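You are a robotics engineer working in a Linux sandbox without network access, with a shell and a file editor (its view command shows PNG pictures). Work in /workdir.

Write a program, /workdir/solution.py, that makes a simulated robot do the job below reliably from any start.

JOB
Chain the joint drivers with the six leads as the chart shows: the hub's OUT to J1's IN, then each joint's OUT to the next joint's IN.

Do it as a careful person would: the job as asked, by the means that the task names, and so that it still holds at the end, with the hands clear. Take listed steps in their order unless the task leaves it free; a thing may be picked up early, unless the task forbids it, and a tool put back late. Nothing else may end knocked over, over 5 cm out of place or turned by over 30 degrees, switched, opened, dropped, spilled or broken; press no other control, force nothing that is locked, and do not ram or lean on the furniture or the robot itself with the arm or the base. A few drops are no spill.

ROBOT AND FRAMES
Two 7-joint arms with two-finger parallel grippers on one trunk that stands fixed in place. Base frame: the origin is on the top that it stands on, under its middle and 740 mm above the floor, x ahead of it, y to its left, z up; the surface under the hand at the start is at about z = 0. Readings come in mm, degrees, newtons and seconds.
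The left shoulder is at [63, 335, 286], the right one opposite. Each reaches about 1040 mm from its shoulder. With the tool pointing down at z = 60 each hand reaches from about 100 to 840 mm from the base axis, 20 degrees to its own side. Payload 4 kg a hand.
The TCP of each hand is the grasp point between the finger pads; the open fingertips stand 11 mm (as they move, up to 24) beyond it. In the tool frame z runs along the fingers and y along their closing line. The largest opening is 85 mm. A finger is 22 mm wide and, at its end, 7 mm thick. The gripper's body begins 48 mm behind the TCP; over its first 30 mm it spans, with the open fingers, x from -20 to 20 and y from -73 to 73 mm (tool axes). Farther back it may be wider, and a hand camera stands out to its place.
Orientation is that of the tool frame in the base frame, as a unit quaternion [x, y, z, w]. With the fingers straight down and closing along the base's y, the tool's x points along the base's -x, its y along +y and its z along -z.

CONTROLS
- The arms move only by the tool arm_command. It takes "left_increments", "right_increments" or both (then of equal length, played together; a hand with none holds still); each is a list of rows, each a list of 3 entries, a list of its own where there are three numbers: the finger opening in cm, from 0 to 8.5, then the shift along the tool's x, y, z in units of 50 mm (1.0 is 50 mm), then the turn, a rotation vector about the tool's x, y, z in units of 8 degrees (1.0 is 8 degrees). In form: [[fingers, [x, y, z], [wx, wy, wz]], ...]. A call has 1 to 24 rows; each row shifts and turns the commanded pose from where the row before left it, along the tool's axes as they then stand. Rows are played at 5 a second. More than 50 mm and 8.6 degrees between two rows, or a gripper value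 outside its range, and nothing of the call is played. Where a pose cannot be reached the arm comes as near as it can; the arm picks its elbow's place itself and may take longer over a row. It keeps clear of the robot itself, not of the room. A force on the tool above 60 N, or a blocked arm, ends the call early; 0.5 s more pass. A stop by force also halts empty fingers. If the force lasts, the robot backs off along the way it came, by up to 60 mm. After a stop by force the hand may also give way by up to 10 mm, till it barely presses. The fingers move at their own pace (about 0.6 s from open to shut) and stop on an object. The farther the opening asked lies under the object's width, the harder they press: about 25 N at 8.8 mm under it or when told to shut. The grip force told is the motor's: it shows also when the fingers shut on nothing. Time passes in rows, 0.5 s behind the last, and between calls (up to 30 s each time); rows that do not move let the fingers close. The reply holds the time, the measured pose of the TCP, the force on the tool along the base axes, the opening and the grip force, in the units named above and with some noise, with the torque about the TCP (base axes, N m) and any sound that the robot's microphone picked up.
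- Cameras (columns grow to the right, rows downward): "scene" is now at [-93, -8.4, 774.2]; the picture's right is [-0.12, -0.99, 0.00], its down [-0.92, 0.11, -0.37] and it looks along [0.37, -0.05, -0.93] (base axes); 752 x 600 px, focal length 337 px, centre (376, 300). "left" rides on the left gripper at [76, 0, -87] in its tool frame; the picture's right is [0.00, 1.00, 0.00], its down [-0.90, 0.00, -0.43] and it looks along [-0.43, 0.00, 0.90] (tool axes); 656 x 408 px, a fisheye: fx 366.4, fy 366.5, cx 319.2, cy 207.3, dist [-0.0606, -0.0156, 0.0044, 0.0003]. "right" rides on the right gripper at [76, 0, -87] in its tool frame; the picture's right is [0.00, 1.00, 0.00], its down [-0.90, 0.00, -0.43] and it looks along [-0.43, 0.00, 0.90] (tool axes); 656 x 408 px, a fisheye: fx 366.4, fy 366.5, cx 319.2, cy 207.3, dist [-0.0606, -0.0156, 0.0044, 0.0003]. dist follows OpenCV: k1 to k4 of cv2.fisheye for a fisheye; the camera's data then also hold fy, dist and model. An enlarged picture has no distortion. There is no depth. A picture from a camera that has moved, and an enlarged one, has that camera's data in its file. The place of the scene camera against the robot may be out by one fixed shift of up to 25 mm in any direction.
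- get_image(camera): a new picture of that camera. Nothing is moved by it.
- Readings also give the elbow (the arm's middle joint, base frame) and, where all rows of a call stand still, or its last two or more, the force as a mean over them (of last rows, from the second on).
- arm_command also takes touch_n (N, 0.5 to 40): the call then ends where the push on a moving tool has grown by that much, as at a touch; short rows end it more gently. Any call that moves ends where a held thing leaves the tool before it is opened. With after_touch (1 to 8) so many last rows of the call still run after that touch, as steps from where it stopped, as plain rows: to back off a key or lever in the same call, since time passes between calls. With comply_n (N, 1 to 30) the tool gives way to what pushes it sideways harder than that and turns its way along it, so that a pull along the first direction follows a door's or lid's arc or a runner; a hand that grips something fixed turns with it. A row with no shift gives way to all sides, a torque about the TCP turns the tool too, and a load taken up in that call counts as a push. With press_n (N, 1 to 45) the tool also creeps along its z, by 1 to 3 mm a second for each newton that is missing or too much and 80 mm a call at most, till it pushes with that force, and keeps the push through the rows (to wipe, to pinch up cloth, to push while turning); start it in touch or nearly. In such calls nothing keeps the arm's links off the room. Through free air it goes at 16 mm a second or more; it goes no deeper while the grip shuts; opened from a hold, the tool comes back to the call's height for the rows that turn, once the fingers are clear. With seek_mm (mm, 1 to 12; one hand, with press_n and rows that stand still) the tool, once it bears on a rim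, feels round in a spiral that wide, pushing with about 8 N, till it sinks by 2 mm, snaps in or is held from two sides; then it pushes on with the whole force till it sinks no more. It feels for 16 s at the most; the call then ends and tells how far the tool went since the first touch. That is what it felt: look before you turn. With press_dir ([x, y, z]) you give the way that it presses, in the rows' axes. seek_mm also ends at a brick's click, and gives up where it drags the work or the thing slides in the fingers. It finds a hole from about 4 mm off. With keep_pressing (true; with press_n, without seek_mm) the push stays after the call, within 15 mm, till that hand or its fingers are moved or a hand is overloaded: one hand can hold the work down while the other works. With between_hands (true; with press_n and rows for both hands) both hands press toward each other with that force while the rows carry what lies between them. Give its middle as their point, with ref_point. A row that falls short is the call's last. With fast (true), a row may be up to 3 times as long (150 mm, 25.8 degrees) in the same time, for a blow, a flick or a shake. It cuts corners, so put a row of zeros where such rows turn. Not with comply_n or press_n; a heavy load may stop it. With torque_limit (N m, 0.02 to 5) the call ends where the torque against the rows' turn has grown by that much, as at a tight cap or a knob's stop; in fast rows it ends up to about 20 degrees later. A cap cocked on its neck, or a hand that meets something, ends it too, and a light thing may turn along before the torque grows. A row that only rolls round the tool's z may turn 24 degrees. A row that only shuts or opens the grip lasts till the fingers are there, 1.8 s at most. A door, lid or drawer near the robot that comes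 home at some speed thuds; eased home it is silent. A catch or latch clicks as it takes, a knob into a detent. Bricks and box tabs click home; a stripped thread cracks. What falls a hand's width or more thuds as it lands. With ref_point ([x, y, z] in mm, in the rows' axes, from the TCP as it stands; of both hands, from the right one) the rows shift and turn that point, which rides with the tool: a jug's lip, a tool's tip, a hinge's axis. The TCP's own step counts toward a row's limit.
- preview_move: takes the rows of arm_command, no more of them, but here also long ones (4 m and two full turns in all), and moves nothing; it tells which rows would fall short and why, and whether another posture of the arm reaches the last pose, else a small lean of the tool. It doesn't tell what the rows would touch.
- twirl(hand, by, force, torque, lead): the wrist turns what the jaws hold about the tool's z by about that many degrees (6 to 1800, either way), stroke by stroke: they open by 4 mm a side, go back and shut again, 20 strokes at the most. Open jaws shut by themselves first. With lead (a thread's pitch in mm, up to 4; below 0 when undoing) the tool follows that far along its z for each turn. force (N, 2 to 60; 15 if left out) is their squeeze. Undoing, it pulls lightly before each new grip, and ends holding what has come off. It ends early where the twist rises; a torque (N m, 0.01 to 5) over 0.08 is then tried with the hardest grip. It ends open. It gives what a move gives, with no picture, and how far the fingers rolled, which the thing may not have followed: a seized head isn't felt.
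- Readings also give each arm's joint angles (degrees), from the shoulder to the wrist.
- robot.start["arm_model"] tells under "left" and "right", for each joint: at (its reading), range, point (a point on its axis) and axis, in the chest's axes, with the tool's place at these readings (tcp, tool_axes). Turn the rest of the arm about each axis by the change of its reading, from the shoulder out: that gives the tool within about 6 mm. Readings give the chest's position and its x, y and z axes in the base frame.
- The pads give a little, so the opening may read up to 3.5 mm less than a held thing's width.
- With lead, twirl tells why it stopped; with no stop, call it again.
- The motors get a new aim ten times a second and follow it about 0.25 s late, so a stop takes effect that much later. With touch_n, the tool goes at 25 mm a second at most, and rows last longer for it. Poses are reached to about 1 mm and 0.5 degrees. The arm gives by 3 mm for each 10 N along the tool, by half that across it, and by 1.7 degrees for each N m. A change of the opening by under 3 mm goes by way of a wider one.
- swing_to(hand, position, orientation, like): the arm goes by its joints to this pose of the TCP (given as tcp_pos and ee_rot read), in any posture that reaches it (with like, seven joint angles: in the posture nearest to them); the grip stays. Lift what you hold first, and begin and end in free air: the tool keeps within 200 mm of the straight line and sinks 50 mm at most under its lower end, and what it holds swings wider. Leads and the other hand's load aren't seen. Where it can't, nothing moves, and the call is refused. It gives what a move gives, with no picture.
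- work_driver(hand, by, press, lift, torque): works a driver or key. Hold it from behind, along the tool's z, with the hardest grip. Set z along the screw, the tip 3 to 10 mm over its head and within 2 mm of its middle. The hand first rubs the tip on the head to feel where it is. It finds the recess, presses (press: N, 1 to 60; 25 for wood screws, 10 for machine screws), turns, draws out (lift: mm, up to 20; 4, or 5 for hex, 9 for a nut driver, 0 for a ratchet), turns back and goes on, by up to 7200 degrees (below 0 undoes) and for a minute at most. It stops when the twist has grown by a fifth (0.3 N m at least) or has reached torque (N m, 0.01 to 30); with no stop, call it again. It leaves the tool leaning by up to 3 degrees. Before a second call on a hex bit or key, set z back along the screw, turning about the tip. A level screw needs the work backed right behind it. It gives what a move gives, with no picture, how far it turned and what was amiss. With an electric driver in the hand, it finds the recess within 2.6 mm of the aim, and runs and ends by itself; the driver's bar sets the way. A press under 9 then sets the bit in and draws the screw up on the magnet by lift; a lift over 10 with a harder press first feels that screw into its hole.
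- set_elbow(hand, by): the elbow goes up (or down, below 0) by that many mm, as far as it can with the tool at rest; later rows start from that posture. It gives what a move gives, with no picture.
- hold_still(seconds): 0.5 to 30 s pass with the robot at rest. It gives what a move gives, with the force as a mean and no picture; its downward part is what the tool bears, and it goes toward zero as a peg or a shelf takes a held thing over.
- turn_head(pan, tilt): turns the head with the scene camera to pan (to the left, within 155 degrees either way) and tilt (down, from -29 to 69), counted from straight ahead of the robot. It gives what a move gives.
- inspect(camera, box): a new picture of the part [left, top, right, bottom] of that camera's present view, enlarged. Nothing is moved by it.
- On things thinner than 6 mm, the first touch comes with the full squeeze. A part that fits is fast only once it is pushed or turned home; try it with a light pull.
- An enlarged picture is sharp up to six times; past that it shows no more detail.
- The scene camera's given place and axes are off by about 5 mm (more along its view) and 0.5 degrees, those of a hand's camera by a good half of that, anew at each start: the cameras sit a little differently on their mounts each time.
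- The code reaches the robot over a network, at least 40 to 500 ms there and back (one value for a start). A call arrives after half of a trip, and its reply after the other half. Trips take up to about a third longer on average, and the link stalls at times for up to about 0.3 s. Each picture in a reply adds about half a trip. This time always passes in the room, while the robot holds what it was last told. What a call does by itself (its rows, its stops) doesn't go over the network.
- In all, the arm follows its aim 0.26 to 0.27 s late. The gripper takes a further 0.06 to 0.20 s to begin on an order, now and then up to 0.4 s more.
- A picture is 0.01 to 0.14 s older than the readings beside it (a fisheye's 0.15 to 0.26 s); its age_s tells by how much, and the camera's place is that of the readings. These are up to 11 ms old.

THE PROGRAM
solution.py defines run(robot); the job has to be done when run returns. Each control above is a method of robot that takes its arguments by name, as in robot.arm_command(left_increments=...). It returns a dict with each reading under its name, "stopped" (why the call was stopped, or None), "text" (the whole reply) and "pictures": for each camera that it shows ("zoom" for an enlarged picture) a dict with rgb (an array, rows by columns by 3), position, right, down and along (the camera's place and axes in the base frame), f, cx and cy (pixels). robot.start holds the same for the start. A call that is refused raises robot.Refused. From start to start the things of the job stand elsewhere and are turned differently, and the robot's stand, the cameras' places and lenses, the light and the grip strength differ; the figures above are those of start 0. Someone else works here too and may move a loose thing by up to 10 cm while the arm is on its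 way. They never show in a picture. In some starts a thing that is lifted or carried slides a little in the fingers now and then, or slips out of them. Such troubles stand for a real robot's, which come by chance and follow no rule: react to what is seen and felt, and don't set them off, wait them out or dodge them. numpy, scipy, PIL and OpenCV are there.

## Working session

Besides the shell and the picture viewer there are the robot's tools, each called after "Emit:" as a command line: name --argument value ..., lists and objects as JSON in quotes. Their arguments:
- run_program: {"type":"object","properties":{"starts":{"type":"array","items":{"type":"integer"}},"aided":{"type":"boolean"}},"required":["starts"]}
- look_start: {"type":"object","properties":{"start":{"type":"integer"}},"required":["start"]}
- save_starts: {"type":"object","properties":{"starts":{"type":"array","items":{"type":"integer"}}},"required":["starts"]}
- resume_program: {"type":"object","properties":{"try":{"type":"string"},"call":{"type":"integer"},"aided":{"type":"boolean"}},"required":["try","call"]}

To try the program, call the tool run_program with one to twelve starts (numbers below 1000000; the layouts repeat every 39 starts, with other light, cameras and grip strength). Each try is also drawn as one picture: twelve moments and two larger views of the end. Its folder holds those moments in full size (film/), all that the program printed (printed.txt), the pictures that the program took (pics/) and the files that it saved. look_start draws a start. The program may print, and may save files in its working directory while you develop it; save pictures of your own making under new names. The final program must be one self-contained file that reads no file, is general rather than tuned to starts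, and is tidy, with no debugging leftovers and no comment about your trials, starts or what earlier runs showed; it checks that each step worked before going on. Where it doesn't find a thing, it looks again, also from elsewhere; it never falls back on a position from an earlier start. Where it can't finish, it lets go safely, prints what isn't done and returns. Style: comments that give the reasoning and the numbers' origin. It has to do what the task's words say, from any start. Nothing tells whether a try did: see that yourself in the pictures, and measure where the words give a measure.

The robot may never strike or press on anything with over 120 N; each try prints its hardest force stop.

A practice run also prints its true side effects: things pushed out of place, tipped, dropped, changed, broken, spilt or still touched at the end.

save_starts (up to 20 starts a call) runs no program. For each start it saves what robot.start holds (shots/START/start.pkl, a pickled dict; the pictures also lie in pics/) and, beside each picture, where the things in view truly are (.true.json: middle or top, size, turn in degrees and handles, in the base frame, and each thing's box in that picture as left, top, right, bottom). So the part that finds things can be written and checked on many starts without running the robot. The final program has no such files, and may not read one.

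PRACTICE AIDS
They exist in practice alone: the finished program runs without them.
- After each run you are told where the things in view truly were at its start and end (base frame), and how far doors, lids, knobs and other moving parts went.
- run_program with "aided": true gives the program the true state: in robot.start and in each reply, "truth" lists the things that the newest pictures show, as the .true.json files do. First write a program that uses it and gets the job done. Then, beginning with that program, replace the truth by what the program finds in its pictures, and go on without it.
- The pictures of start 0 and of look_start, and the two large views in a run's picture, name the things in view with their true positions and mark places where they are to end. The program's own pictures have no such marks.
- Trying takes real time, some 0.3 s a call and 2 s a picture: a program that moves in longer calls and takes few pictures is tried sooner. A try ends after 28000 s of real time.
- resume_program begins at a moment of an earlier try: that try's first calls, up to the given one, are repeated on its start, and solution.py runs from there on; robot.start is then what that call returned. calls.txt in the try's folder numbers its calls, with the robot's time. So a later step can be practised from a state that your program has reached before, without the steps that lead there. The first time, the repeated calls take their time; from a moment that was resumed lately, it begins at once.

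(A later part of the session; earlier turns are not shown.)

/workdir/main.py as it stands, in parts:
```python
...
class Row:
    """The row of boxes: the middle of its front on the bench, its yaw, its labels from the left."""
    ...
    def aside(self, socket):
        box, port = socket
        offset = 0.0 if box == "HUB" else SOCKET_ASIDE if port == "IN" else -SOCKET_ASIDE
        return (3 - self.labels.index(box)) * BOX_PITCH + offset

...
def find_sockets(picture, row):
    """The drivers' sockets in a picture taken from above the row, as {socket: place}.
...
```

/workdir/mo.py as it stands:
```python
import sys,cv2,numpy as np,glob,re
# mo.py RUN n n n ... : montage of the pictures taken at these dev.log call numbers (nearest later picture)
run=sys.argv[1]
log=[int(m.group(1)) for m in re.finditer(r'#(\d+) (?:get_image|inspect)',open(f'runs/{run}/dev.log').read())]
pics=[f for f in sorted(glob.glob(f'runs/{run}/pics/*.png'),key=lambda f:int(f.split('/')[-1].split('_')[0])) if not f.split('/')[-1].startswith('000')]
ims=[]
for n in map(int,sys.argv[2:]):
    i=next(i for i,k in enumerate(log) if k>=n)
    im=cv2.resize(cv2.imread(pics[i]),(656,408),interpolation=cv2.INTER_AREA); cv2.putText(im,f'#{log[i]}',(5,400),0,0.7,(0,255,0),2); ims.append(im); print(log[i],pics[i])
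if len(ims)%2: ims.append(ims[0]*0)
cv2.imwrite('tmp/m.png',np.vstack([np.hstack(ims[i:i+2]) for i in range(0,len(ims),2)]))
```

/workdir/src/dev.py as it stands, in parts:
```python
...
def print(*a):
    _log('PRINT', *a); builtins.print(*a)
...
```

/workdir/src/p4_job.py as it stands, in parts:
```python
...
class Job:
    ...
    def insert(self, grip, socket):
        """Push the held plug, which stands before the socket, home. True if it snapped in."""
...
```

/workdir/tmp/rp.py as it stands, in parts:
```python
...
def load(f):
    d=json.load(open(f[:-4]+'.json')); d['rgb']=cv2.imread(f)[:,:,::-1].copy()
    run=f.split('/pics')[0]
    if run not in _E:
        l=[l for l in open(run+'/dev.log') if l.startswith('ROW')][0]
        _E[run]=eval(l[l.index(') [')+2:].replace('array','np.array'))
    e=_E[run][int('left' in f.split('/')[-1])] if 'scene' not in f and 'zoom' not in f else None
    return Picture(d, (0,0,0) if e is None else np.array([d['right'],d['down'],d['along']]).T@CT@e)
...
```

Emit:
run_program --starts '[23,24,26,28,29,30,32,72,74,37,38,60]'

```text
start 23: the program ran to its end; ended at 755 s after 501 calls; force stops 0; side effects: none; picture: runs/026_start23/film.png
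truly, at the start (base frame, mm): red lead middle [115.0, 227.0, 3.0]; red plug middle [224.0, 216.0, 7.0], turned -109.0 degrees; red plug middle [206.0, 167.0, 7.0], turned -109.0 degrees; white lead middle [66.0, 93.0, 3.0]; white plug middle [168.0, 128.0, 7.0], turned -86.0 degrees; white plug middle [172.0, 76.0, 7.0], turned -86.0 degrees; blue lead middle [98.0, -26.0, 3.0]; blue plug middle [198.0, 2.0, 7.0], turned -80.0 degrees; blue plug middle [207.0, -49.0, 7.0], turned -81.0 degrees; yellow lead middle [50.0, -136.0, 3.0]; yellow plug middle [134.0, -66.0, 7.0], turned -63.0 degrees; yellow plug middle [154.0, -113.0, 7.0], turned -66.0 degrees; green lead middle [116.0, -236.0, 9.0]; green plug middle [211.0, -187.0, 7.0], turned -77.0 degrees; green plug middle [223.0, -237.0, 7.0], turned -77.0 degrees; purple lead middle [19.0, -223.0, 3.0]
truly, at the end (base frame, mm): red lead middle [157.0, -276.0, 19.0]; red plug middle [257.0, -214.0, 40.0], turned -90.0 degrees; red plug middle [257.0, -336.0, 40.0], turned -90.0 degrees; white lead middle [160.0, 122.0, 21.0]; white plug middle [257.0, 198.0, 40.0], turned -90.0 degrees; white plug middle [257.0, 44.0, 40.0], turned -90.0 degrees; blue lead middle [159.0, 78.0, 19.0]; blue plug middle [257.0, 130.0, 40.0], turned -90.0 degrees; blue plug middle [257.0, 8.0, 40.0], turned -90.0 degrees; yellow lead middle [170.0, -17.0, 24.0]; yellow plug middle [257.0, 94.0, 40.0], turned -90.0 degrees; yellow plug middle [257.0, -128.0, 40.0], turned -90.0 degrees; green lead middle [158.0, -109.0, 22.0]; green plug middle [257.0, -42.0, 40.0], turned -90.0 degrees; green plug middle [257.0, -164.0, 40.0], turned -90.0 degrees; purple lead middle [169.0, -189.0, 27.0]
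The chain is complete.
seated 12 pops 0 t 755 insert:12 plug_in:15 put_down:3 slide_out:2 fetch:1 tried 15

start 24: the program ran to its end; ended at 748 s after 532 calls; force stops 0; side effects: none; picture: runs/026_start24/film.png
truly, at the start (base frame, mm): red lead middle [42.0, 252.0, 3.0]; red plug middle [150.0, 246.0, 7.0], turned -107.0 degrees; red plug middle [135.0, 196.0, 7.0], turned -107.0 degrees; white lead middle [100.0, 123.0, 3.0]; white plug middle [208.0, 117.0, 7.0], turned -107.0 degrees; white plug middle [193.0, 68.0, 7.0], turned -107.0 degrees; blue lead middle [60.0, -12.0, 3.0]; blue plug middle [167.0, 7.0, 7.0], turned -94.0 degrees; blue plug middle [164.0, -45.0, 7.0], turned -94.0 degrees; yellow lead middle [66.0, -99.0, 3.0]; yellow plug middle [174.0, -95.0, 7.0], turned -102.0 degrees; yellow plug middle [163.0, -146.0, 7.0], turned -102.0 degrees; green lead middle [93.0, -220.0, 3.0]; green plug middle [197.0, -200.0, 7.0], turned -89.0 degrees; green plug middle [198.0, -252.0, 7.0], turned -89.0 degrees; purple lead middle [-59.0, -238.0, 2.0]
truly, at the end (base frame, mm): red lead middle [157.0, -276.0, 20.0]; red plug middle [257.0, -214.0, 40.0], turned -90.0 degrees; red plug middle [257.0, -336.0, 40.0], turned -90.0 degrees; white lead middle [159.0, 121.0, 20.0]; white plug middle [257.0, 198.0, 40.0], turned -90.0 degrees; white plug middle [257.0, 44.0, 39.0], turned -90.0 degrees; blue lead middle [156.0, 69.0, 21.0]; blue plug middle [257.0, 130.0, 40.0], turned -90.0 degrees; blue plug middle [257.0, 8.0, 40.0], turned -90.0 degrees; yellow lead middle [170.0, -17.0, 25.0]; yellow plug middle [257.0, 94.0, 40.0], turned -89.0 degrees; yellow plug middle [257.0, -128.0, 40.0], turned -90.0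 degrees; green lead middle [157.0, -98.0, 21.0]; green plug middle [257.0, -42.0, 40.0], turned -90.0 degrees; green plug middle [257.0, -164.0, 40.0], turned -90.0 degrees; purple lead middle [169.0, -189.0, 28.0]
The chain is complete.
seated 12 pops 0 t 748 insert:12 plug_in:14 put_down:2 slide_out:1 fetch:1 tried 14

start 26: the program ran to its end; ended at 60 s after 49 calls; force stops 0; side effects: none; picture: runs/026_start26/film.png
truly, at the start (base frame, mm): red lead middle [-2.0, 260.0, 3.0]; red plug middle [107.0, 259.0, 7.0], turned -104.0 degrees; red plug middle [94.0, 209.0, 7.0], turned -104.0 degrees; white lead middle [47.0, 103.0, 3.0]; white plug middle [142.0, 155.0, 7.0], turned -75.0 degrees; white plug middle [155.0, 105.0, 7.0], turned -75.0 degrees; blue lead middle [40.0, 35.0, 4.0]; blue plug middle [146.0, 63.0, 7.0], turned -88.0 degrees; blue plug middle [144.0, 11.0, 7.0], turned -91.0 degrees; yellow lead middle [12.0, -20.0, 4.0]; yellow plug middle [115.0, -38.0, 7.0], turned -114.0 degrees; yellow plug middle [103.0, -84.0, 7.0], turned -113.0 degrees; green lead middle [24.0, -170.0, 3.0]; green plug middle [125.0, -129.0, 7.0], turned -82.0 degrees; green plug middle [132.0, -181.0, 7.0], turned -82.0 degrees; purple lead middle [61.0, -298.0, 3.0]
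truly, at the end (base frame, mm): red lead middle [-2.0, 260.0, 3.0]; red plug middle [107.0, 259.0, 7.0], turned -104.0 degrees; red plug middle [94.0, 209.0, 7.0], turned -104.0 degrees; white lead middle [47.0, 103.0, 3.0]; white plug middle [142.0, 155.0, 7.0], turned -75.0 degrees; white plug middle [155.0, 105.0, 7.0], turned -75.0 degrees; blue lead middle [40.0, 35.0, 4.0]; blue plug middle [146.0, 63.0, 7.0], turned -88.0 degrees; blue plug middle [144.0, 11.0, 7.0], turned -91.0 degrees; yellow lead middle [12.0, -20.0, 4.0]; yellow plug middle [115.0, -38.0, 7.0], turned -114.0 degrees; yellow plug middle [103.0, -84.0, 7.0], turned -113.0 degrees; green lead middle [24.0, -170.0, 3.0]; green plug middle [125.0, -129.0, 7.0], turned -82.0 degrees; green plug middle [132.0, -181.0, 7.0], turned -82.0 degrees; purple lead middle [61.0, -298.0, 3.0]
Stopped: the sockets can't be made out
Not plugged: HUB OUT, J1 IN, J1 OUT, J2 IN, J2 OUT, J3 IN, J3 OUT, J4 IN, J4 OUT, J5 IN, J5 OUT, J6 IN
seated 0 pops 0 t 60 tried 0

start 28: the program ran to its end; ended at 699 s after 398 calls; force stops 0; side effects: none; picture: runs/026_start28/film.png
truly, at the start (base frame, mm): red lead middle [76.0, 229.0, 3.0]; red plug middle [177.0, 269.0, 7.0], turned -82.0 degrees; red plug middle [184.0, 218.0, 7.0], turned -82.0 degrees; white lead middle [79.0, 42.0, 5.0]; white plug middle [163.0, 113.0, 7.0], turned -64.0 degrees; white plug middle [182.0, 65.0, 7.0], turned -65.0 degrees; blue lead middle [85.0, -23.0, 4.0]; blue plug middle [188.0, 9.0, 7.0], turned -85.0 degrees; blue plug middle [193.0, -35.0, 7.0], turned -83.0 degrees; yellow lead middle [113.0, -130.0, 3.0]; yellow plug middle [210.0, -95.0, 7.0], turned -75.0 degrees; yellow plug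 middle [224.0, -145.0, 7.0], turned -75.0 degrees; green lead middle [25.0, -181.0, 3.0]; green plug middle [133.0, -176.0, 7.0], turned -102.0 degrees; green plug middle [123.0, -227.0, 7.0], turned -102.0 degrees; purple lead middle [61.0, -283.0, 3.0]
truly, at the end (base frame, mm): red lead middle [157.0, -276.0, 19.0]; red plug middle [257.0, -214.0, 40.0], turned -90.0 degrees; red plug middle [257.0, -336.0, 39.0], turned -90.0 degrees; white lead middle [159.0, 121.0, 23.0]; white plug middle [257.0, 198.0, 40.0], turned -90.0 degrees; white plug middle [257.0, 44.0, 40.0], turned -90.0 degrees; blue lead middle [157.0, 71.0, 20.0]; blue plug middle [257.0, 130.0, 40.0], turned -90.0 degrees; blue plug middle [257.0, 8.0, 40.0], turned -90.0 degrees; yellow lead middle [171.0, -13.0, 23.0]; yellow plug middle [257.0, 94.0, 40.0], turned -90.0 degrees; yellow plug middle [257.0, -128.0, 40.0], turned -90.0 degrees; green lead middle [156.0, -103.0, 20.0]; green plug middle [256.0, -42.0, 39.0], turned -90.0 degrees; green plug middle [257.0, -164.0, 40.0], turned -90.0 degrees; purple lead middle [169.0, -189.0, 27.0]
The chain is complete.
seated 12 pops 0 t 698 insert:12 plug_in:13 slide_out:2 fetch:1 tried 13

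start 29: the program ran to its end; ended at 72 s after 46 calls; force stops 0; side effects: none; picture: runs/026_start29/film.png
truly, at the start (base frame, mm): red lead middle [35.0, 142.0, 3.0]; red plug middle [110.0, 221.0, 7.0], turned -57.0 degrees; red plug middle [138.0, 177.0, 7.0], turned -57.0 degrees; white lead middle [42.0, 67.0, 3.0]; white plug middle [139.0, 116.0, 7.0], turned -77.0 degrees; white plug middle [150.0, 65.0, 7.0], turned -77.0 degrees; blue lead middle [108.0, 10.0, 3.0]; blue plug middle [215.0, 27.0, 7.0], turned -94.0 degrees; blue plug middle [211.0, -25.0, 7.0], turned -98.0 degrees; yellow lead middle [105.0, -62.0, 3.0]; yellow plug middle [213.0, -84.0, 7.0], turned -113.0 degrees; yellow plug middle [187.0, -129.0, 7.0], turned -116.0 degrees; green lead middle [-10.0, -130.0, 3.0]; green plug middle [98.0, -118.0, 7.0], turned -98.0 degrees; green plug middle [91.0, -169.0, 7.0], turned -98.0 degrees; purple lead middle [51.0, -298.0, 3.0]
truly, at the end (base frame, mm): red lead middle [35.0, 142.0, 3.0]; red plug middle [110.0, 221.0, 7.0], turned -57.0 degrees; red plug middle [138.0, 177.0, 7.0], turned -57.0 degrees; white lead middle [42.0, 67.0, 3.0]; white plug middle [139.0, 116.0, 7.0], turned -77.0 degrees; white plug middle [150.0, 65.0, 7.0], turned -77.0 degrees; blue lead middle [108.0, 10.0, 3.0]; blue plug middle [215.0, 27.0, 7.0], turned -94.0 degrees; blue plug middle [211.0, -25.0, 7.0], turned -98.0 degrees; yellow lead middle [105.0, -62.0, 3.0]; yellow plug middle [213.0, -84.0, 7.0], turned -113.0 degrees; yellow plug middle [187.0, -129.0, 7.0], turned -116.0 degrees; green lead middle [-10.0, -130.0, 3.0]; green plug middle [98.0, -118.0, 7.0], turned -98.0 degrees; green plug middle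 [91.0, -169.0, 7.0], turned -98.0 degrees; purple lead middle [51.0, -298.0, 3.0]
Stopped: the sockets can't be made out
Not plugged: HUB OUT, J1 IN, J1 OUT, J2 IN, J2 OUT, J3 IN, J3 OUT, J4 IN, J4 OUT, J5 IN, J5 OUT, J6 IN
seated 0 pops 0 t 71 tried 0

start 30: the program ran to its end; ended at 778 s after 454 calls; force stops 0; side effects: none; picture: runs/026_start30/film.png
truly, at the start (base frame, mm): red lead middle [88.0, 267.0, 3.0]; red plug middle [196.0, 263.0, 7.0], turned -106.0 degrees; red plug middle [182.0, 213.0, 7.0], turned -106.0 degrees; white lead middle [102.0, 159.0, 3.0]; white plug middle [210.0, 164.0, 7.0], turned -101.0 degrees; white plug middle [200.0, 113.0, 7.0], turned -101.0 degrees; blue lead middle [93.0, 8.0, 3.0]; blue plug middle [189.0, 57.0, 7.0], turned -77.0 degrees; blue plug middle [201.0, 7.0, 7.0], turned -77.0 degrees; yellow lead middle [30.0, -80.0, 3.0]; yellow plug middle [137.0, -59.0, 7.0], turned -92.0 degrees; yellow plug middle [135.0, -110.0, 7.0], turned -92.0 degrees; green lead middle [18.0, -195.0, 3.0]; green plug middle [127.0, -193.0, 7.0], turned -103.0 degrees; green plug middle [115.0, -243.0, 7.0], turned -103.0 degrees; purple lead middle [85.0, -301.0, 3.0]
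truly, at the end (base frame, mm): red lead middle [157.0, -276.0, 20.0]; red plug middle [257.0, -214.0, 40.0], turned -90.0 degrees; red plug middle [257.0, -336.0, 40.0], turned -90.0 degrees; white lead middle [159.0, 122.0, 23.0]; white plug middle [257.0, 198.0, 40.0], turned -90.0 degrees; white plug middle [257.0, 44.0, 40.0], turned -90.0 degrees; blue lead middle [156.0, 68.0, 21.0]; blue plug middle [257.0, 130.0, 40.0], turned -90.0 degrees; blue plug middle [257.0, 8.0, 40.0], turned -90.0 degrees; yellow lead middle [169.0, -16.0, 26.0]; yellow plug middle [257.0, 94.0, 40.0], turned -90.0 degrees; yellow plug middle [257.0, -128.0, 40.0], turned -90.0 degrees; green lead middle [157.0, -103.0, 21.0]; green plug middle [257.0, -42.0, 40.0], turned -90.0 degrees; green plug middle [257.0, -164.0, 40.0], turned -90.0 degrees; purple lead middle [169.0, -189.0, 27.0]
The chain is complete.
seated 12 pops 0 t 777 insert:12 plug_in:15 slide_out:2 fetch:1 put_down:1 tried 15

start 32: the program ran to its end; ended at 1085 s after 637 calls; force stops 0; side effects: none; picture: runs/026_start32/film.png
truly, at the start (base frame, mm): red lead middle [96.0, 158.0, 3.0]; red plug middle [181.0, 226.0, 7.0], turned -65.0 degrees; red plug middle [203.0, 179.0, 7.0], turned -65.0 degrees; white lead middle [111.0, 57.0, 3.0]; white plug middle [204.0, 113.0, 7.0], turned -73.0 degrees; white plug middle [219.0, 64.0, 7.0], turned -73.0 degrees; blue lead middle [38.0, -23.0, 3.0]; blue plug middle [139.0, 18.0, 7.0], turned -82.0 degrees; blue plug middle [146.0, -34.0, 7.0], turned -82.0 degrees; yellow lead middle [31.0, -118.0, 3.0]; yellow plug middle [137.0, -94.0, 7.0], turned -91.0 degrees; yellow plug middle [136.0, -146.0, 7.0], turned -91.0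 degrees; green lead middle [100.0, -189.0, 3.0]; green plug middle [202.0, -151.0, 7.0], turned -87.0 degrees; green plug middle [205.0, -203.0, 7.0], turned -87.0 degrees; purple lead middle [69.0, -374.0, 3.0]
truly, at the end (base frame, mm): red lead middle [110.0, -195.0, 14.0]; red plug middle [257.0, -214.0, 40.0], turned -90.0 degrees; white lead middle [160.0, 121.0, 21.0]; white plug middle [257.0, 198.0, 40.0], turned -90.0 degrees; white plug middle [257.0, 44.0, 40.0], turned -90.0 degrees; blue lead middle [157.0, 69.0, 21.0]; blue plug middle [257.0, 130.0, 40.0], turned -90.0 degrees; blue plug middle [257.0, 8.0, 40.0], turned -90.0 degrees; yellow lead middle [170.0, -17.0, 23.0]; yellow plug middle [257.0, 94.0, 40.0], turned -89.0 degrees; yellow plug middle [257.0, -128.0, 40.0], turned -91.0 degrees; green lead middle [157.0, -107.0, 20.0]; green plug middle [257.0, -42.0, 40.0], turned -90.0 degrees; green plug middle [257.0, -164.0, 40.0], turned -90.0 degrees; purple lead middle [170.0, -189.0, 24.0]; purple plug middle [257.0, -78.0, 40.0], turned -90.0 degrees
Stopped: no loose red plug can be found
Not plugged: J5 OUT
seated 11 pops 0 t 1084 insert:11 plug_in:14 fetch:1 slide_out:1 tried 14

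start 72: the program ran to its end; ended at 857 s after 568 calls; force stops 0; side effects: none; picture: runs/026_start72/film.png
truly, at the start (base frame, mm): red lead middle [98.0, 172.0, 3.0]; red plug middle [193.0, 225.0, 7.0], turned -75.0 degrees; red plug middle [207.0, 175.0, 7.0], turned -75.0 degrees; white lead middle [7.0, 16.0, 3.0]; white plug middle [109.0, 52.0, 7.0], turned -85.0 degrees; white plug middle [114.0, 1.0, 7.0], turned -85.0 degrees; blue lead middle [107.0, 90.0, 7.0]; blue plug middle [214.0, 94.0, 7.0], turned -103.0 degrees; blue plug middle [203.0, 44.0, 7.0], turned -103.0 degrees; yellow lead middle [102.0, -36.0, 3.0]; yellow plug middle [213.0, -33.0, 7.0], turned -111.0 degrees; yellow plug middle [195.0, -82.0, 7.0], turned -111.0 degrees; green lead middle [20.0, -171.0, 4.0]; green plug middle [128.0, -168.0, 7.0], turned -102.0 degrees; green plug middle [117.0, -219.0, 7.0], turned -103.0 degrees; purple lead middle [108.0, -203.0, 3.0]
truly, at the end (base frame, mm): red lead middle [158.0, -277.0, 18.0]; red plug middle [257.0, -214.0, 40.0], turned -90.0 degrees; red plug middle [257.0, -336.0, 40.0], turned -90.0 degrees; white lead middle [157.0, 73.0, 21.0]; white plug middle [257.0, 130.0, 39.0], turned -90.0 degrees; white plug middle [257.0, 8.0, 40.0], turned -90.0 degrees; blue lead middle [159.0, 119.0, 21.0]; blue plug middle [257.0, 198.0, 40.0], turned -90.0 degrees; blue plug middle [257.0, 44.0, 40.0], turned -90.0 degrees; yellow lead middle [169.0, -18.0, 27.0]; yellow plug middle [257.0, 94.0, 40.0], turned -90.0 degrees; yellow plug middle [257.0, -128.0, 40.0], turned -90.0 degrees; green lead middle [157.0, -101.0, 19.0]; green plug middle [257.0, -42.0, 40.0], turned -90.0 degrees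; green plug middle [257.0, -164.0, 39.0], turned -91.0 degrees; purple lead middle [171.0, -188.0, 23.0]
The chain is complete.
seated 12 pops 0 t 857 insert:12 plug_in:15 put_down:1 fetch:1 slide_out:2 tried 15

start 74: the program ran to its end; ended at 1322 s after 799 calls; force stops 0; side effects: none; picture: runs/026_start74/film.png
truly, at the start (base frame, mm): red lead middle [27.0, 213.0, 3.0]; red plug middle [135.0, 217.0, 7.0], turned -102.0 degrees; red plug middle [125.0, 166.0, 7.0], turned -102.0 degrees; white lead middle [18.0, 57.0, 3.0]; white plug middle [110.0, 114.0, 7.0], turned -73.0 degrees; white plug middle [126.0, 64.0, 7.0], turned -73.0 degrees; blue lead middle [-15.0, -33.0, 3.0]; blue plug middle [84.0, 11.0, 7.0], turned -80.0 degrees; blue plug middle [94.0, -40.0, 7.0], turned -80.0 degrees; yellow lead middle [73.0, -76.0, 3.0]; yellow plug middle [180.0, -47.0, 7.0], turned -96.0 degrees; yellow plug middle [175.0, -98.0, 7.0], turned -96.0 degrees; green lead middle [37.0, -149.0, 3.0]; green plug middle [145.0, -161.0, 7.0], turned -111.0 degrees; green plug middle [126.0, -210.0, 7.0], turned -111.0 degrees; purple lead middle [66.0, -266.0, 3.0]
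truly, at the end (base frame, mm): red lead middle [74.0, -191.0, 15.0]; red plug middle [207.0, -214.0, 40.0], turned -90.0 degrees; red plug middle [83.0, -294.0, 7.0], turned -141.0 degrees; white lead middle [109.0, 124.0, 27.0]; white plug middle [206.0, 198.0, 41.0], turned -88.0 degrees; white plug middle [207.0, 45.0, 40.0], turned -92.0 degrees; blue lead middle [106.0, 68.0, 22.0]; blue plug middle [207.0, 130.0, 40.0], turned -90.0 degrees; blue plug middle [207.0, 8.0, 40.0], turned -90.0 degrees; yellow lead middle [120.0, -21.0, 25.0]; yellow plug middle [207.0, 94.0, 40.0], turned -90.0 degrees; yellow plug middle [207.0, -128.0, 40.0], turned -90.0 degrees; green lead middle [107.0, -103.0, 21.0]; green plug middle [207.0, -42.0, 40.0], turned -90.0 degrees; green plug middle [207.0, -164.0, 40.0], turned -90.0 degrees; purple lead middle [120.0, -189.0, 24.0]
Stopped: no loose red plug can be found
Not plugged: J5 OUT
seated 11 pops 0 t 1320 insert:11 plug_in:21 put_down:4 slide_out:3 fetch:1 tried 21

start 37: the program ran to its end; ended at 654 s after 411 calls; force stops 0; side effects: none; picture: runs/026_start37/film.png
truly, at the start (base frame, mm): red lead middle [45.0, 136.0, 5.0]; red plug middle [114.0, 221.0, 7.0], turned -51.0 degrees; red plug middle [142.0, 181.0, 7.0], turned -51.0 degrees; white lead middle [43.0, 126.0, 4.0]; white plug middle [150.0, 123.0, 7.0], turned -108.0 degrees; white plug middle [137.0, 70.0, 7.0], turned -106.0 degrees; blue lead middle [49.0, 8.0, 3.0]; blue plug middle [158.0, 2.0, 7.0], turned -107.0 degrees; blue plug middle [143.0, -47.0, 7.0], turned -107.0 degrees; yellow lead middle [100.0, -95.0, 3.0]; yellow plug middle [208.0, -79.0, 7.0], turned -95.0 degrees; yellow plug middle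 [203.0, -130.0, 7.0], turned -95.0 degrees; green lead middle [104.0, -215.0, 3.0]; green plug middle [202.0, -169.0, 7.0], turned -79.0 degrees; green plug middle [213.0, -220.0, 7.0], turned -79.0 degrees; purple lead middle [107.0, -328.0, 3.0]
truly, at the end (base frame, mm): red lead middle [157.0, -276.0, 19.0]; red plug middle [257.0, -214.0, 40.0], turned -90.0 degrees; red plug middle [257.0, -336.0, 40.0], turned -90.0 degrees; white lead middle [160.0, 121.0, 21.0]; white plug middle [257.0, 198.0, 40.0], turned -90.0 degrees; white plug middle [257.0, 44.0, 40.0], turned -90.0 degrees; blue lead middle [156.0, 69.0, 21.0]; blue plug middle [257.0, 130.0, 40.0], turned -90.0 degrees; blue plug middle [257.0, 8.0, 40.0], turned -90.0 degrees; yellow lead middle [170.0, -16.0, 25.0]; yellow plug middle [257.0, 94.0, 40.0], turned -90.0 degrees; yellow plug middle [257.0, -128.0, 40.0], turned -90.0 degrees; green lead middle [157.0, -103.0, 21.0]; green plug middle [257.0, -42.0, 40.0], turned -90.0 degrees; green plug middle [257.0, -164.0, 40.0], turned -90.0 degrees; purple lead middle [169.0, -189.0, 26.0]
The chain is complete.
seated 12 pops 0 t 653 insert:13 plug_in:15 slide_out:2 fetch:1 tried 15

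start 38: the program ran to its end; ended at 62 s after 49 calls; force stops 0; side effects: none; picture: runs/026_start38/film.png
truly, at the start (base frame, mm): red lead middle [69.0, 227.0, 3.0]; red plug middle [174.0, 257.0, 7.0], turned -88.0 degrees; red plug middle [176.0, 205.0, 7.0], turned -88.0 degrees; white lead middle [26.0, 142.0, 3.0]; white plug middle [129.0, 110.0, 7.0], turned -121.0 degrees; white plug middle [102.0, 65.0, 7.0], turned -121.0 degrees; blue lead middle [93.0, -14.0, 3.0]; blue plug middle [190.0, 35.0, 7.0], turned -77.0 degrees; blue plug middle [202.0, -15.0, 7.0], turned -77.0 degrees; yellow lead middle [53.0, -93.0, 4.0]; yellow plug middle [157.0, -61.0, 7.0], turned -85.0 degrees; yellow plug middle [159.0, -115.0, 7.0], turned -89.0 degrees; green lead middle [110.0, -153.0, 3.0]; green plug middle [217.0, -160.0, 7.0], turned -112.0 degrees; green plug middle [203.0, -211.0, 7.0], turned -108.0 degrees; purple lead middle [93.0, -302.0, 3.0]
truly, at the end (base frame, mm): red lead middle [69.0, 227.0, 3.0]; red plug middle [174.0, 257.0, 7.0], turned -88.0 degrees; red plug middle [176.0, 205.0, 7.0], turned -88.0 degrees; white lead middle [26.0, 142.0, 3.0]; white plug middle [129.0, 110.0, 7.0], turned -121.0 degrees; white plug middle [102.0, 65.0, 7.0], turned -121.0 degrees; blue lead middle [93.0, -14.0, 3.0]; blue plug middle [190.0, 35.0, 7.0], turned -77.0 degrees; blue plug middle [202.0, -15.0, 7.0], turned -77.0 degrees; yellow lead middle [53.0, -93.0, 4.0]; yellow plug middle [157.0, -61.0, 7.0], turned -85.0 degrees; yellow plug middle [159.0, -115.0, 7.0], turned -89.0 degrees; green lead middle [110.0, -153.0, 3.0]; green plug middle [217.0, -160.0, 7.0], turned -112.0 degrees; green plug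 middle [203.0, -211.0, 7.0], turned -108.0 degrees; purple lead middle [93.0, -302.0, 3.0]
Stopped: the sockets can't be made out
Not plugged: HUB OUT, J1 IN, J1 OUT, J2 IN, J2 OUT, J3 IN, J3 OUT, J4 IN, J4 OUT, J5 IN, J5 OUT, J6 IN
seated 0 pops 0 t 62 tried 0

start 60: the program ran to its end; ended at 1418 s after 741 calls; force stops 0; side effects: none; picture: runs/026_start60/film.png
truly, at the start (base frame, mm): red lead middle [62.0, 138.0, 3.0]; red plug middle [132.0, 221.0, 7.0], turned -54.0 degrees; red plug middle [162.0, 179.0, 7.0], turned -54.0 degrees; white lead middle [-18.0, 47.0, 3.0]; white plug middle [88.0, 65.0, 7.0], turned -95.0 degrees; white plug middle [84.0, 13.0, 7.0], turned -95.0 degrees; blue lead middle [34.0, -111.0, 4.0]; blue plug middle [106.0, -31.0, 7.0], turned -53.0 degrees; blue plug middle [136.0, -73.0, 7.0], turned -58.0 degrees; yellow lead middle [66.0, -163.0, 4.0]; yellow plug middle [173.0, -137.0, 7.0], turned -86.0 degrees; yellow plug middle [168.0, -186.0, 7.0], turned -91.0 degrees; green lead middle [60.0, -249.0, 3.0]; green plug middle [168.0, -234.0, 7.0], turned -93.0 degrees; green plug middle [161.0, -284.0, 7.0], turned -98.0 degrees; purple lead middle [60.0, -397.0, 3.0]
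truly, at the end (base frame, mm): red lead middle [79.0, 143.0, 3.0]; red plug middle [146.0, 232.0, 7.0], turned -50.0 degrees; red plug middle [176.0, 186.0, 7.0], turned -50.0 degrees; white lead middle [113.0, 66.0, 25.0]; white plug middle [206.0, 148.0, 40.0], turned -89.0 degrees; white plug middle [206.0, -7.0, 39.0], turned -88.0 degrees; blue lead middle [113.0, 20.0, 23.0]; blue plug middle [205.0, 80.0, 40.0], turned -90.0 degrees; blue plug middle [204.0, -41.0, 39.0], turned -93.0 degrees; yellow lead middle [122.0, -58.0, 20.0]; yellow plug middle [207.0, 44.0, 40.0], turned -90.0 degrees; yellow plug middle [207.0, -177.0, 40.0], turned -93.0 degrees; green lead middle [60.0, -249.0, 3.0]; green plug middle [168.0, -234.0, 7.0], turned -93.0 degrees; green plug middle [161.0, -284.0, 7.0], turned -98.0 degrees; purple lead middle [60.0, -397.0, 3.0]
Stopped: dev time limit
Not plugged: J3 OUT, J4 IN, J4 OUT, J5 IN, J5 OUT, J6 IN
seated 6 pops 0 t 1417 put_down:13 plug_in:34 insert:7 slide_out:13 tried 34
```

```bash
cd /workdir; for s in 26 29 38; do cut -c1-190 runs/026_start$s/dev.log | grep -v preview | sed -n 1,26p; grep ROW runs/026_start$s/dev.log; done
```

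```text
   #1 t2 arm_c l  [405.2 202.6 382.1] F [-0.4  1.3  0. ] w 85.4 q [ -7   9 -32  84   5  88 154]  
   #2 t2 arm_c l  [405.2 202.6 381.8] F [ 0.4  0.5 -1.1] w 85.4 q [ -7  10 -32  84   5  88 154]  
   #3 t3 arm_c l  [404.1 203.6 379.8] F [ 0.2 -0.2 -0.8] w 85.4 q [ -7   9 -32  84   5  88 155]  
   #4 t6 swing l  [329.7 600.4 379.9] F [-0.1 -0.7  0.1] w 85.4 q [-44   9   1  83   0  88 136]  
   #5 t7 arm_c r  [ 397.  -181.8  380.2] F [-0.2 -0.2  0.5] w 85.2 q [-13  11 -45  84   8  88 148]  
   #6 t10 swing r  [ 330.  -600.4  380. ] F [-0.3  0.   0.1] w 85.2 q [-47   9  -2  83   0  88 135]  
   #7 get_image {'camera': 'scene'}
   #8 inspect {'camera': 'scene', 'box': [237, 210, 603, 437]}
> measure_row 
   #9 t16 swing r  [229.8   0.4 339.9] F [0.3 0.  0.4] w 85.2 q [ 58   9  -5  91   1  80 116]  
   #10 t18 arm_c r  [198.6   0.6 241.6] F [0.1 0.7 0.2] w 85.2 q [ 60  11  -8 107   2  62 111]  
   #11 t19 arm_c r  [198.7   0.7 241.8] F [-1.   0.1 -0.1] w 85.2 q [ 60  11  -8 107   2  62 111]  
   #12 t20 arm_c r  [200.1   0.1 239.3] F [-0.1 -0.3  0.5] w 85.2 q [ 60  12  -8 107   2  62 111]  
   #13 t22 arm_c r  [200.1   0.1 239.2] F [-0.5  0.   0.9] w 0.0 q [ 60  12  -8 107   2  62 111]  
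   #14 get_image {'camera': 'right'}
   #15 inspect {'camera': 'right', 'box': [261, 211, 381, 331]}
   #17 t24 arm_c r  [ 200.  -110.6  152.2] F [0.1 0.2 0.1] w 85.3 q [ 55   8  -3 132   1  40 123]  
   #18 t25 arm_c r  [ 200.1 -110.3  152.3] F [-0.8  0.   0. ] w 85.3 q [ 55   8  -3 132   1  40 123]  
   #19 t26 arm_c r  [ 202.  -110.2  149.1] F [ 0.8 -0.1  0.2] w 85.3 q [ 54   9  -3 132   1  39 123]  
   #20 get_image {'camera': 'right'}
   #22 t28 arm_c r  [200.4  28.1 146.7] F [-0.6 -0.3  0.1] w 85.3 q [ 66  22  -4 112   2  46 110]  
   #23 t29 arm_c r  [200.5  27.9 147. ] F [ 1.  -0.3  0.6] w 85.3 q [ 66  22  -4 112   2  46 110]  
   #24 t30 arm_c r  [200.9  30.4 148.4] F [ 0.7 -0.2  1. ] w 85.3 q [ 66  22  -4 111   2  46 110]  
   #25 get_image {'camera': 'right'}
   #27 t32 arm_c r  [201.9 171.1 150.3] F [ 0.3  0.2 -1.1] w 85.3 q [ 72  37  -3  84   2  59 105]  
   #28 t33 arm_c r  [202.1 170.6 150.4] F [ 0.2  0.  -0.1] w 85.3 q [ 72  37  -3  84   2  59 105]  
ROW Row([210.8 -10.4   0. ],0.45) [array([2.7, 0.9, 1.6]), None]
   #1 t2 arm_c l  [353.3 106.8 379.4] F [-0.3  0.5  0. ] w 85.1 q [ 23   8 -17  85   2  87 140]  
   #2 t6 swing l  [329.6 600.7 380.2] F [0.5 0.2 0.8] w 85.1 q [-45   9   1  83   0  88 136]  
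   #3 t7 arm_c r  [ 431.7 -381.4  380. ] F [-0.4 -1.1 -0.1] w 85.3 q [115 -38  77  86  37 102 147]  
   #4 t15 swing r  [ 329.7 -600.1  380.1] F [ 0.7  0.3 -0.1] w 85.3 q [-44   9   2  83   0  88 136]  
   #5 get_image {'camera': 'scene'}
   #6 inspect {'camera': 'scene', 'box': [166, 194, 544, 446]}
> measure_row 
   #7 t22 swing r  [229.8   0.4 340.2] F [-1.1 -0.5  0.5] w 85.3 q [ 56   9  -7  91   1  80 116]  
   #8 t24 arm_c r  [200.2   0.9 239.8] F [-0.6 -1.6 -0.7] w 85.3 q [ 62  12  -6 107   1  62 112]  
   #9 t26 arm_c r  [200.9   0.7 239.8] F [ 0.6 -0.2 -0.3] w 0.3 q [ 62  12  -6 107   2  62 112]  
   #10 get_image {'camera': 'right'}
   #11 inspect {'camera': 'right', 'box': [257, 208, 377, 328]}
   #13 t29 arm_c r  [ 259.3 -110.8  147.4] F [-0.8 -0.5  0.5] w 85.3 q [ 46  13  -2 127   1  40 132]  
   #14 t30 arm_c r  [ 259.3 -110.4  147.6] F [-0.3 -0.5  0.3] w 85.3 q [ 46  13  -2 127   1  40 132]  
   #15 t32 arm_c r  [ 258.6 -110.   150.7] F [0.5 0.3 0.4] w 85.3 q [ 46  12  -2 127   1  41 131]  
   #16 get_image {'camera': 'right'}
   #18 t34 arm_c r  [256.9  30.  151.7] F [0.  0.6 0.7] w 85.3 q [ 60  24  -2 107   1  49 117]  
   #19 t35 arm_c r  [257.   29.7 152.2] F [ 0.6 -0.6  0.3] w 85.3 q [ 60  24  -2 107   1  49 117]  
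   #20 t36 arm_c r  [258.7  30.2 149.9] F [-0.5  0.8  0.1] w 85.3 q [ 59  25  -2 107   1  48 118]  
   #21 get_image {'camera': 'right'}
   #23 t39 arm_c r  [259.5 170.4 149.9] F [-0.2 -0.5 -0.7] w 85.3 q [ 67  39  -2  80   1  61 111]  
   #24 get_image {'camera': 'right'}
   #26 t43 arm_c r  [ 259.7 -108.5  188.7] F [-1.3  0.3 -0.7] w 85.3 q [ 46   8  -1 122   0  50 132]  
   #27 t44 arm_c r  [ 259.7 -108.1  188.6] F [-0.6 -0.1  0.2] w 85.3 q [ 46   8  -1 122   0  50 132]  
   #28 t45 arm_c r  [ 257.9 -110.1  190.6] F [ 0.2  0.7 -0.2] w 85.3 q [ 46   8  -2 123   0  50 132]  
   #29 get_image {'camera': 'right'}
ROW Row([268.1 -76.4   0. ],-0.14) [array([0.8, 2.2, 0.5]), None]
   #1 t2 arm_c l  [366.2 125.4 379.4] F [ 0.4  0.3 -0.1] w 85.2 q [ 18   8 -18  85   3  87 144]  
   #2 t5 swing l  [329.4 600.  380.2] F [-0.4  0.5  0.3] w 85.2 q [-45   9   0  83   0  88 135]  
   #3 t7 arm_c r  [ 424.6 -302.   379.8] F [-0.2  0.3  0.6] w 85.2 q [-51  27 -88  84  27  94 146]  
   #4 t11 swing r  [ 329.8 -599.9  380.2] F [-0.2  0.  -0.3] w 85.2 q [-48   9  -4  83   1  88 134]  
   #5 get_image {'camera': 'scene'}
   #6 inspect {'camera': 'scene', 'box': [158, 204, 609, 442]}
> measure_row 
   #7 t18 swing r  [230.    0.1 340. ] F [ 0.1 -0.4  0.6] w 85.2 q [ 56   9  -7  91   1  81 116]  
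   #8 t19 arm_c r  [200.7  -0.8 238.3] F [ 0.5 -0.1 -0.2] w 85.2 q [ 63  11  -5 107   1  61 112]  
   #9 t20 arm_c r  [201.   -0.8 238.6] F [-0.9  0.4  0.6] w 85.2 q [ 62  11  -5 107   1  61 112]  
   #10 t21 arm_c r  [199.4  -1.3 239.7] F [-0.2 -0.1 -0.1] w 85.2 q [ 63  11  -5 107   1  61 112]  
   #11 t23 arm_c r  [199.5  -0.9 239.9] F [-0.2  0.4 -0.2] w 0.0 q [ 63  11  -5 107   1  62 112]  
   #12 get_image {'camera': 'right'}
   #13 inspect {'camera': 'right', 'box': [262, 211, 382, 331]}
   #15 t25 arm_c r  [ 248.9 -109.3  151. ] F [ 0.3 -1.   0.1] w 85.0 q [ 48  12  -1 127   0  41 130]  
   #16 get_image {'camera': 'right'}
   #18 t28 arm_c r  [248.9  33.5 150.8] F [-0.2  0.5 -0.1] w 85.0 q [ 61  25  -2 107   2  49 116]  
   #19 t28 arm_c r  [248.8  33.5 150.6] F [0.  0.3 0.1] w 85.0 q [ 61  25  -2 107   2  49 116]  
   #20 t29 arm_c r  [246.7  29.7 149.8] F [ 0.3 -0.1  0. ] w 85.0 q [ 61  24  -2 108   2  48 116]  
   #21 get_image {'camera': 'right'}
   #23 t32 arm_c r  [243.7 167.  151.6] F [ 0.8 -0.2 -0.7] w 85.0 q [ 69  38  -1  82   1  60 110]  
   #24 t32 arm_c r  [243.7 166.6 151.5] F [ 0.3 -0.1  0. ] w 85.0 q [ 69  38  -1  82   1  60 110]  
   #25 t34 arm_c r  [248.4 169.7 149.4] F [ 1.5 -0.2  0.3] w 85.0 q [ 68  38  -1  81   1  60 110]  
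   #26 get_image {'camera': 'right'}
   #28 t37 arm_c r  [ 251.3 -112.   188.7] F [ 1.1 -0.7 -0.4] w 85.0 q [ 47   7  -1 124   0  49 132]  
   #29 t38 arm_c r  [ 251.4 -111.6  188.6] F [ 0.4 -0.1  0.4] w 85.0 q [ 47   7  -1 124   0  49 132]  
ROW Row([258.4 -57.6   0. ],0.19) [array([-0.2, -1.5, -0.1]), None]
```

```bash
cd /workdir && cat > tmp/t_row.py <<'E'
import sys; sys.path.insert(0,'/workdir/tmp')
from rp import *
np.set_printoptions(precision=1,suppress=True,linewidth=200)
for run in sys.argv[1:]:
    lines=open(f'/workdir/runs/{run}/dev.log').read().split('\n')
    m=re.search(r'ROW Row\(\[ *(\S+) +(\S+).*?\],(\S+)\)','\n'.join(lines)); row=Row((float(m[1]),float(m[2])),float(m[3]),"HUB J2 J1 J4 J3 J6 J5".split())
    pics=[f for f in sorted(glob.glob(f'/workdir/runs/{run}/pics/*.png'),key=lambda f:int(f.split('/')[-1].split('_')[0])) if not f.split('/')[-1].startswith('000')]
    print(run)
    for f in pics[4:10]:
        s=find_sockets(load(f),row)
        print(f.split('/')[-1],*[f'{k[0]}{k[1][0]}{(v-(0,row.aside(k),0))[:2]}' for k,v in s.items()])
E
python3 tmp/t_row.py 026_start26 026_start29 026_start38; python3 mo.py 026_start26 20 25; cp tmp/m.png tmp/m1.png; python3 mo.py 026_start29 16 21; cp tmp/m.png tmp/m2.png; python3 mo.py 026_start38 16 21; python3 -c "
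import cv2,numpy as np
cv2.imwrite('tmp/m.png',np.vstack([cv2.imread(f'tmp/{n}.png') for n in ('m1','m2','m')]))"
```

```text
026_start26
023_right.png J3I[217.8 -11.8] J3O[217.9 -10.6] J4I[218.  -14.2] J4O[218.  -13.2] J6I[217.8  -9.3] J6O[217.8  -8.5]
029_right.png J1I[218.  -12.3] J1O[218.  -11.4] J2O[218.  -13.8] J3I[218.   -7.7] J4I[217.8  -9.9] J4O[217.9  -8.9]
035_right.png J1I[217.8  -8.2] J1O[218.   -7.2] J2I[217.8 -10.9] J2O[217.8  -9.9]
042_right.png J3I[218.6 -11.8] J3O[218.6 -11. ] J4I[218.7 -14. ] J4O[218.7 -13. ] J6I[218.5  -9.7] J6O[218.5  -9. ]
045_right.png J1I[218.5 -12.8] J1O[218.5 -11.9] J2O[218.6 -14.1] J3I[218.2  -8.9] J4I[218.3 -10.8] J4O[218.1  -9.9]
051_right.png J1I[218.3  -8.8] J1O[218.3  -7.9] J2I[218.3 -11.3] J2O[218.3 -10.3]
026_start29
020_right.png J1O[268.7 -65.8] J3I[268.6 -61.3] J3O[268.5 -60.2] J4I[268.5 -64.4] J4O[268.7 -63.2]
026_right.png J1I[268.9 -61.1] J1O[268.8 -60.6] J2I[268.9 -64.8] J2O[268.9 -63.6] J4I[268.9 -59.4]
029_right.png J2I[268.3 -60.4] J2O[268.3 -59.3]
035_right.png J1O[269.3 -65.7] J3I[269.4 -61.6] J3O[269.3 -60.6] J4I[269.2 -64.2] J4O[269.3 -63. ]
041_right.png J1I[268.8 -62.5] J1O[268.8 -61.4] J2I[268.9 -65.2] J2O[269. -64.] J4I[268.7 -60.2]
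047_right.png J2I[269.1 -60.8] J2O[269.2 -60. ]
026_start38
020_right.png J3I[268.1 -60.2] J3O[268.  -59.3] J4I[268.5 -62.1] J4O[268.2 -61.7] J6I[267.7 -57.9]
026_right.png J1I[267.7 -60.3] J1O[267.4 -59.8] J2I[268.  -62.6] J2O[267.9 -61.9] J4I[267.3 -58.5] J4O[267.1 -57.4]
032_right.png J2I[266.8 -59.4] J2O[266.6 -58.4]
037_right.png J3I[267.8 -59.7] J3O[267.7 -58.9] J4I[268.  -61.5] J4O[267.9 -60.7] J6I[267.3 -57.5]
043_right.png J1I[268.1 -60.2] J1O[267.9 -59.7] J2I[268.5 -62.1] J2O[268.2 -61.5] J4I[267.8 -58.5] J4O[267.7 -57.7]
050_right.png J1I[267.5 -57.4] J2I[267.7 -59.5] J2O[267.5 -58.6]
20 runs/026_start26/pics/023_right.png
25 runs/026_start26/pics/029_right.png
16 runs/026_start29/pics/020_right.png
21 runs/026_start29/pics/026_right.png
16 runs/026_start38/pics/020_right.png
21 runs/026_start38/pics/026_right.png
```

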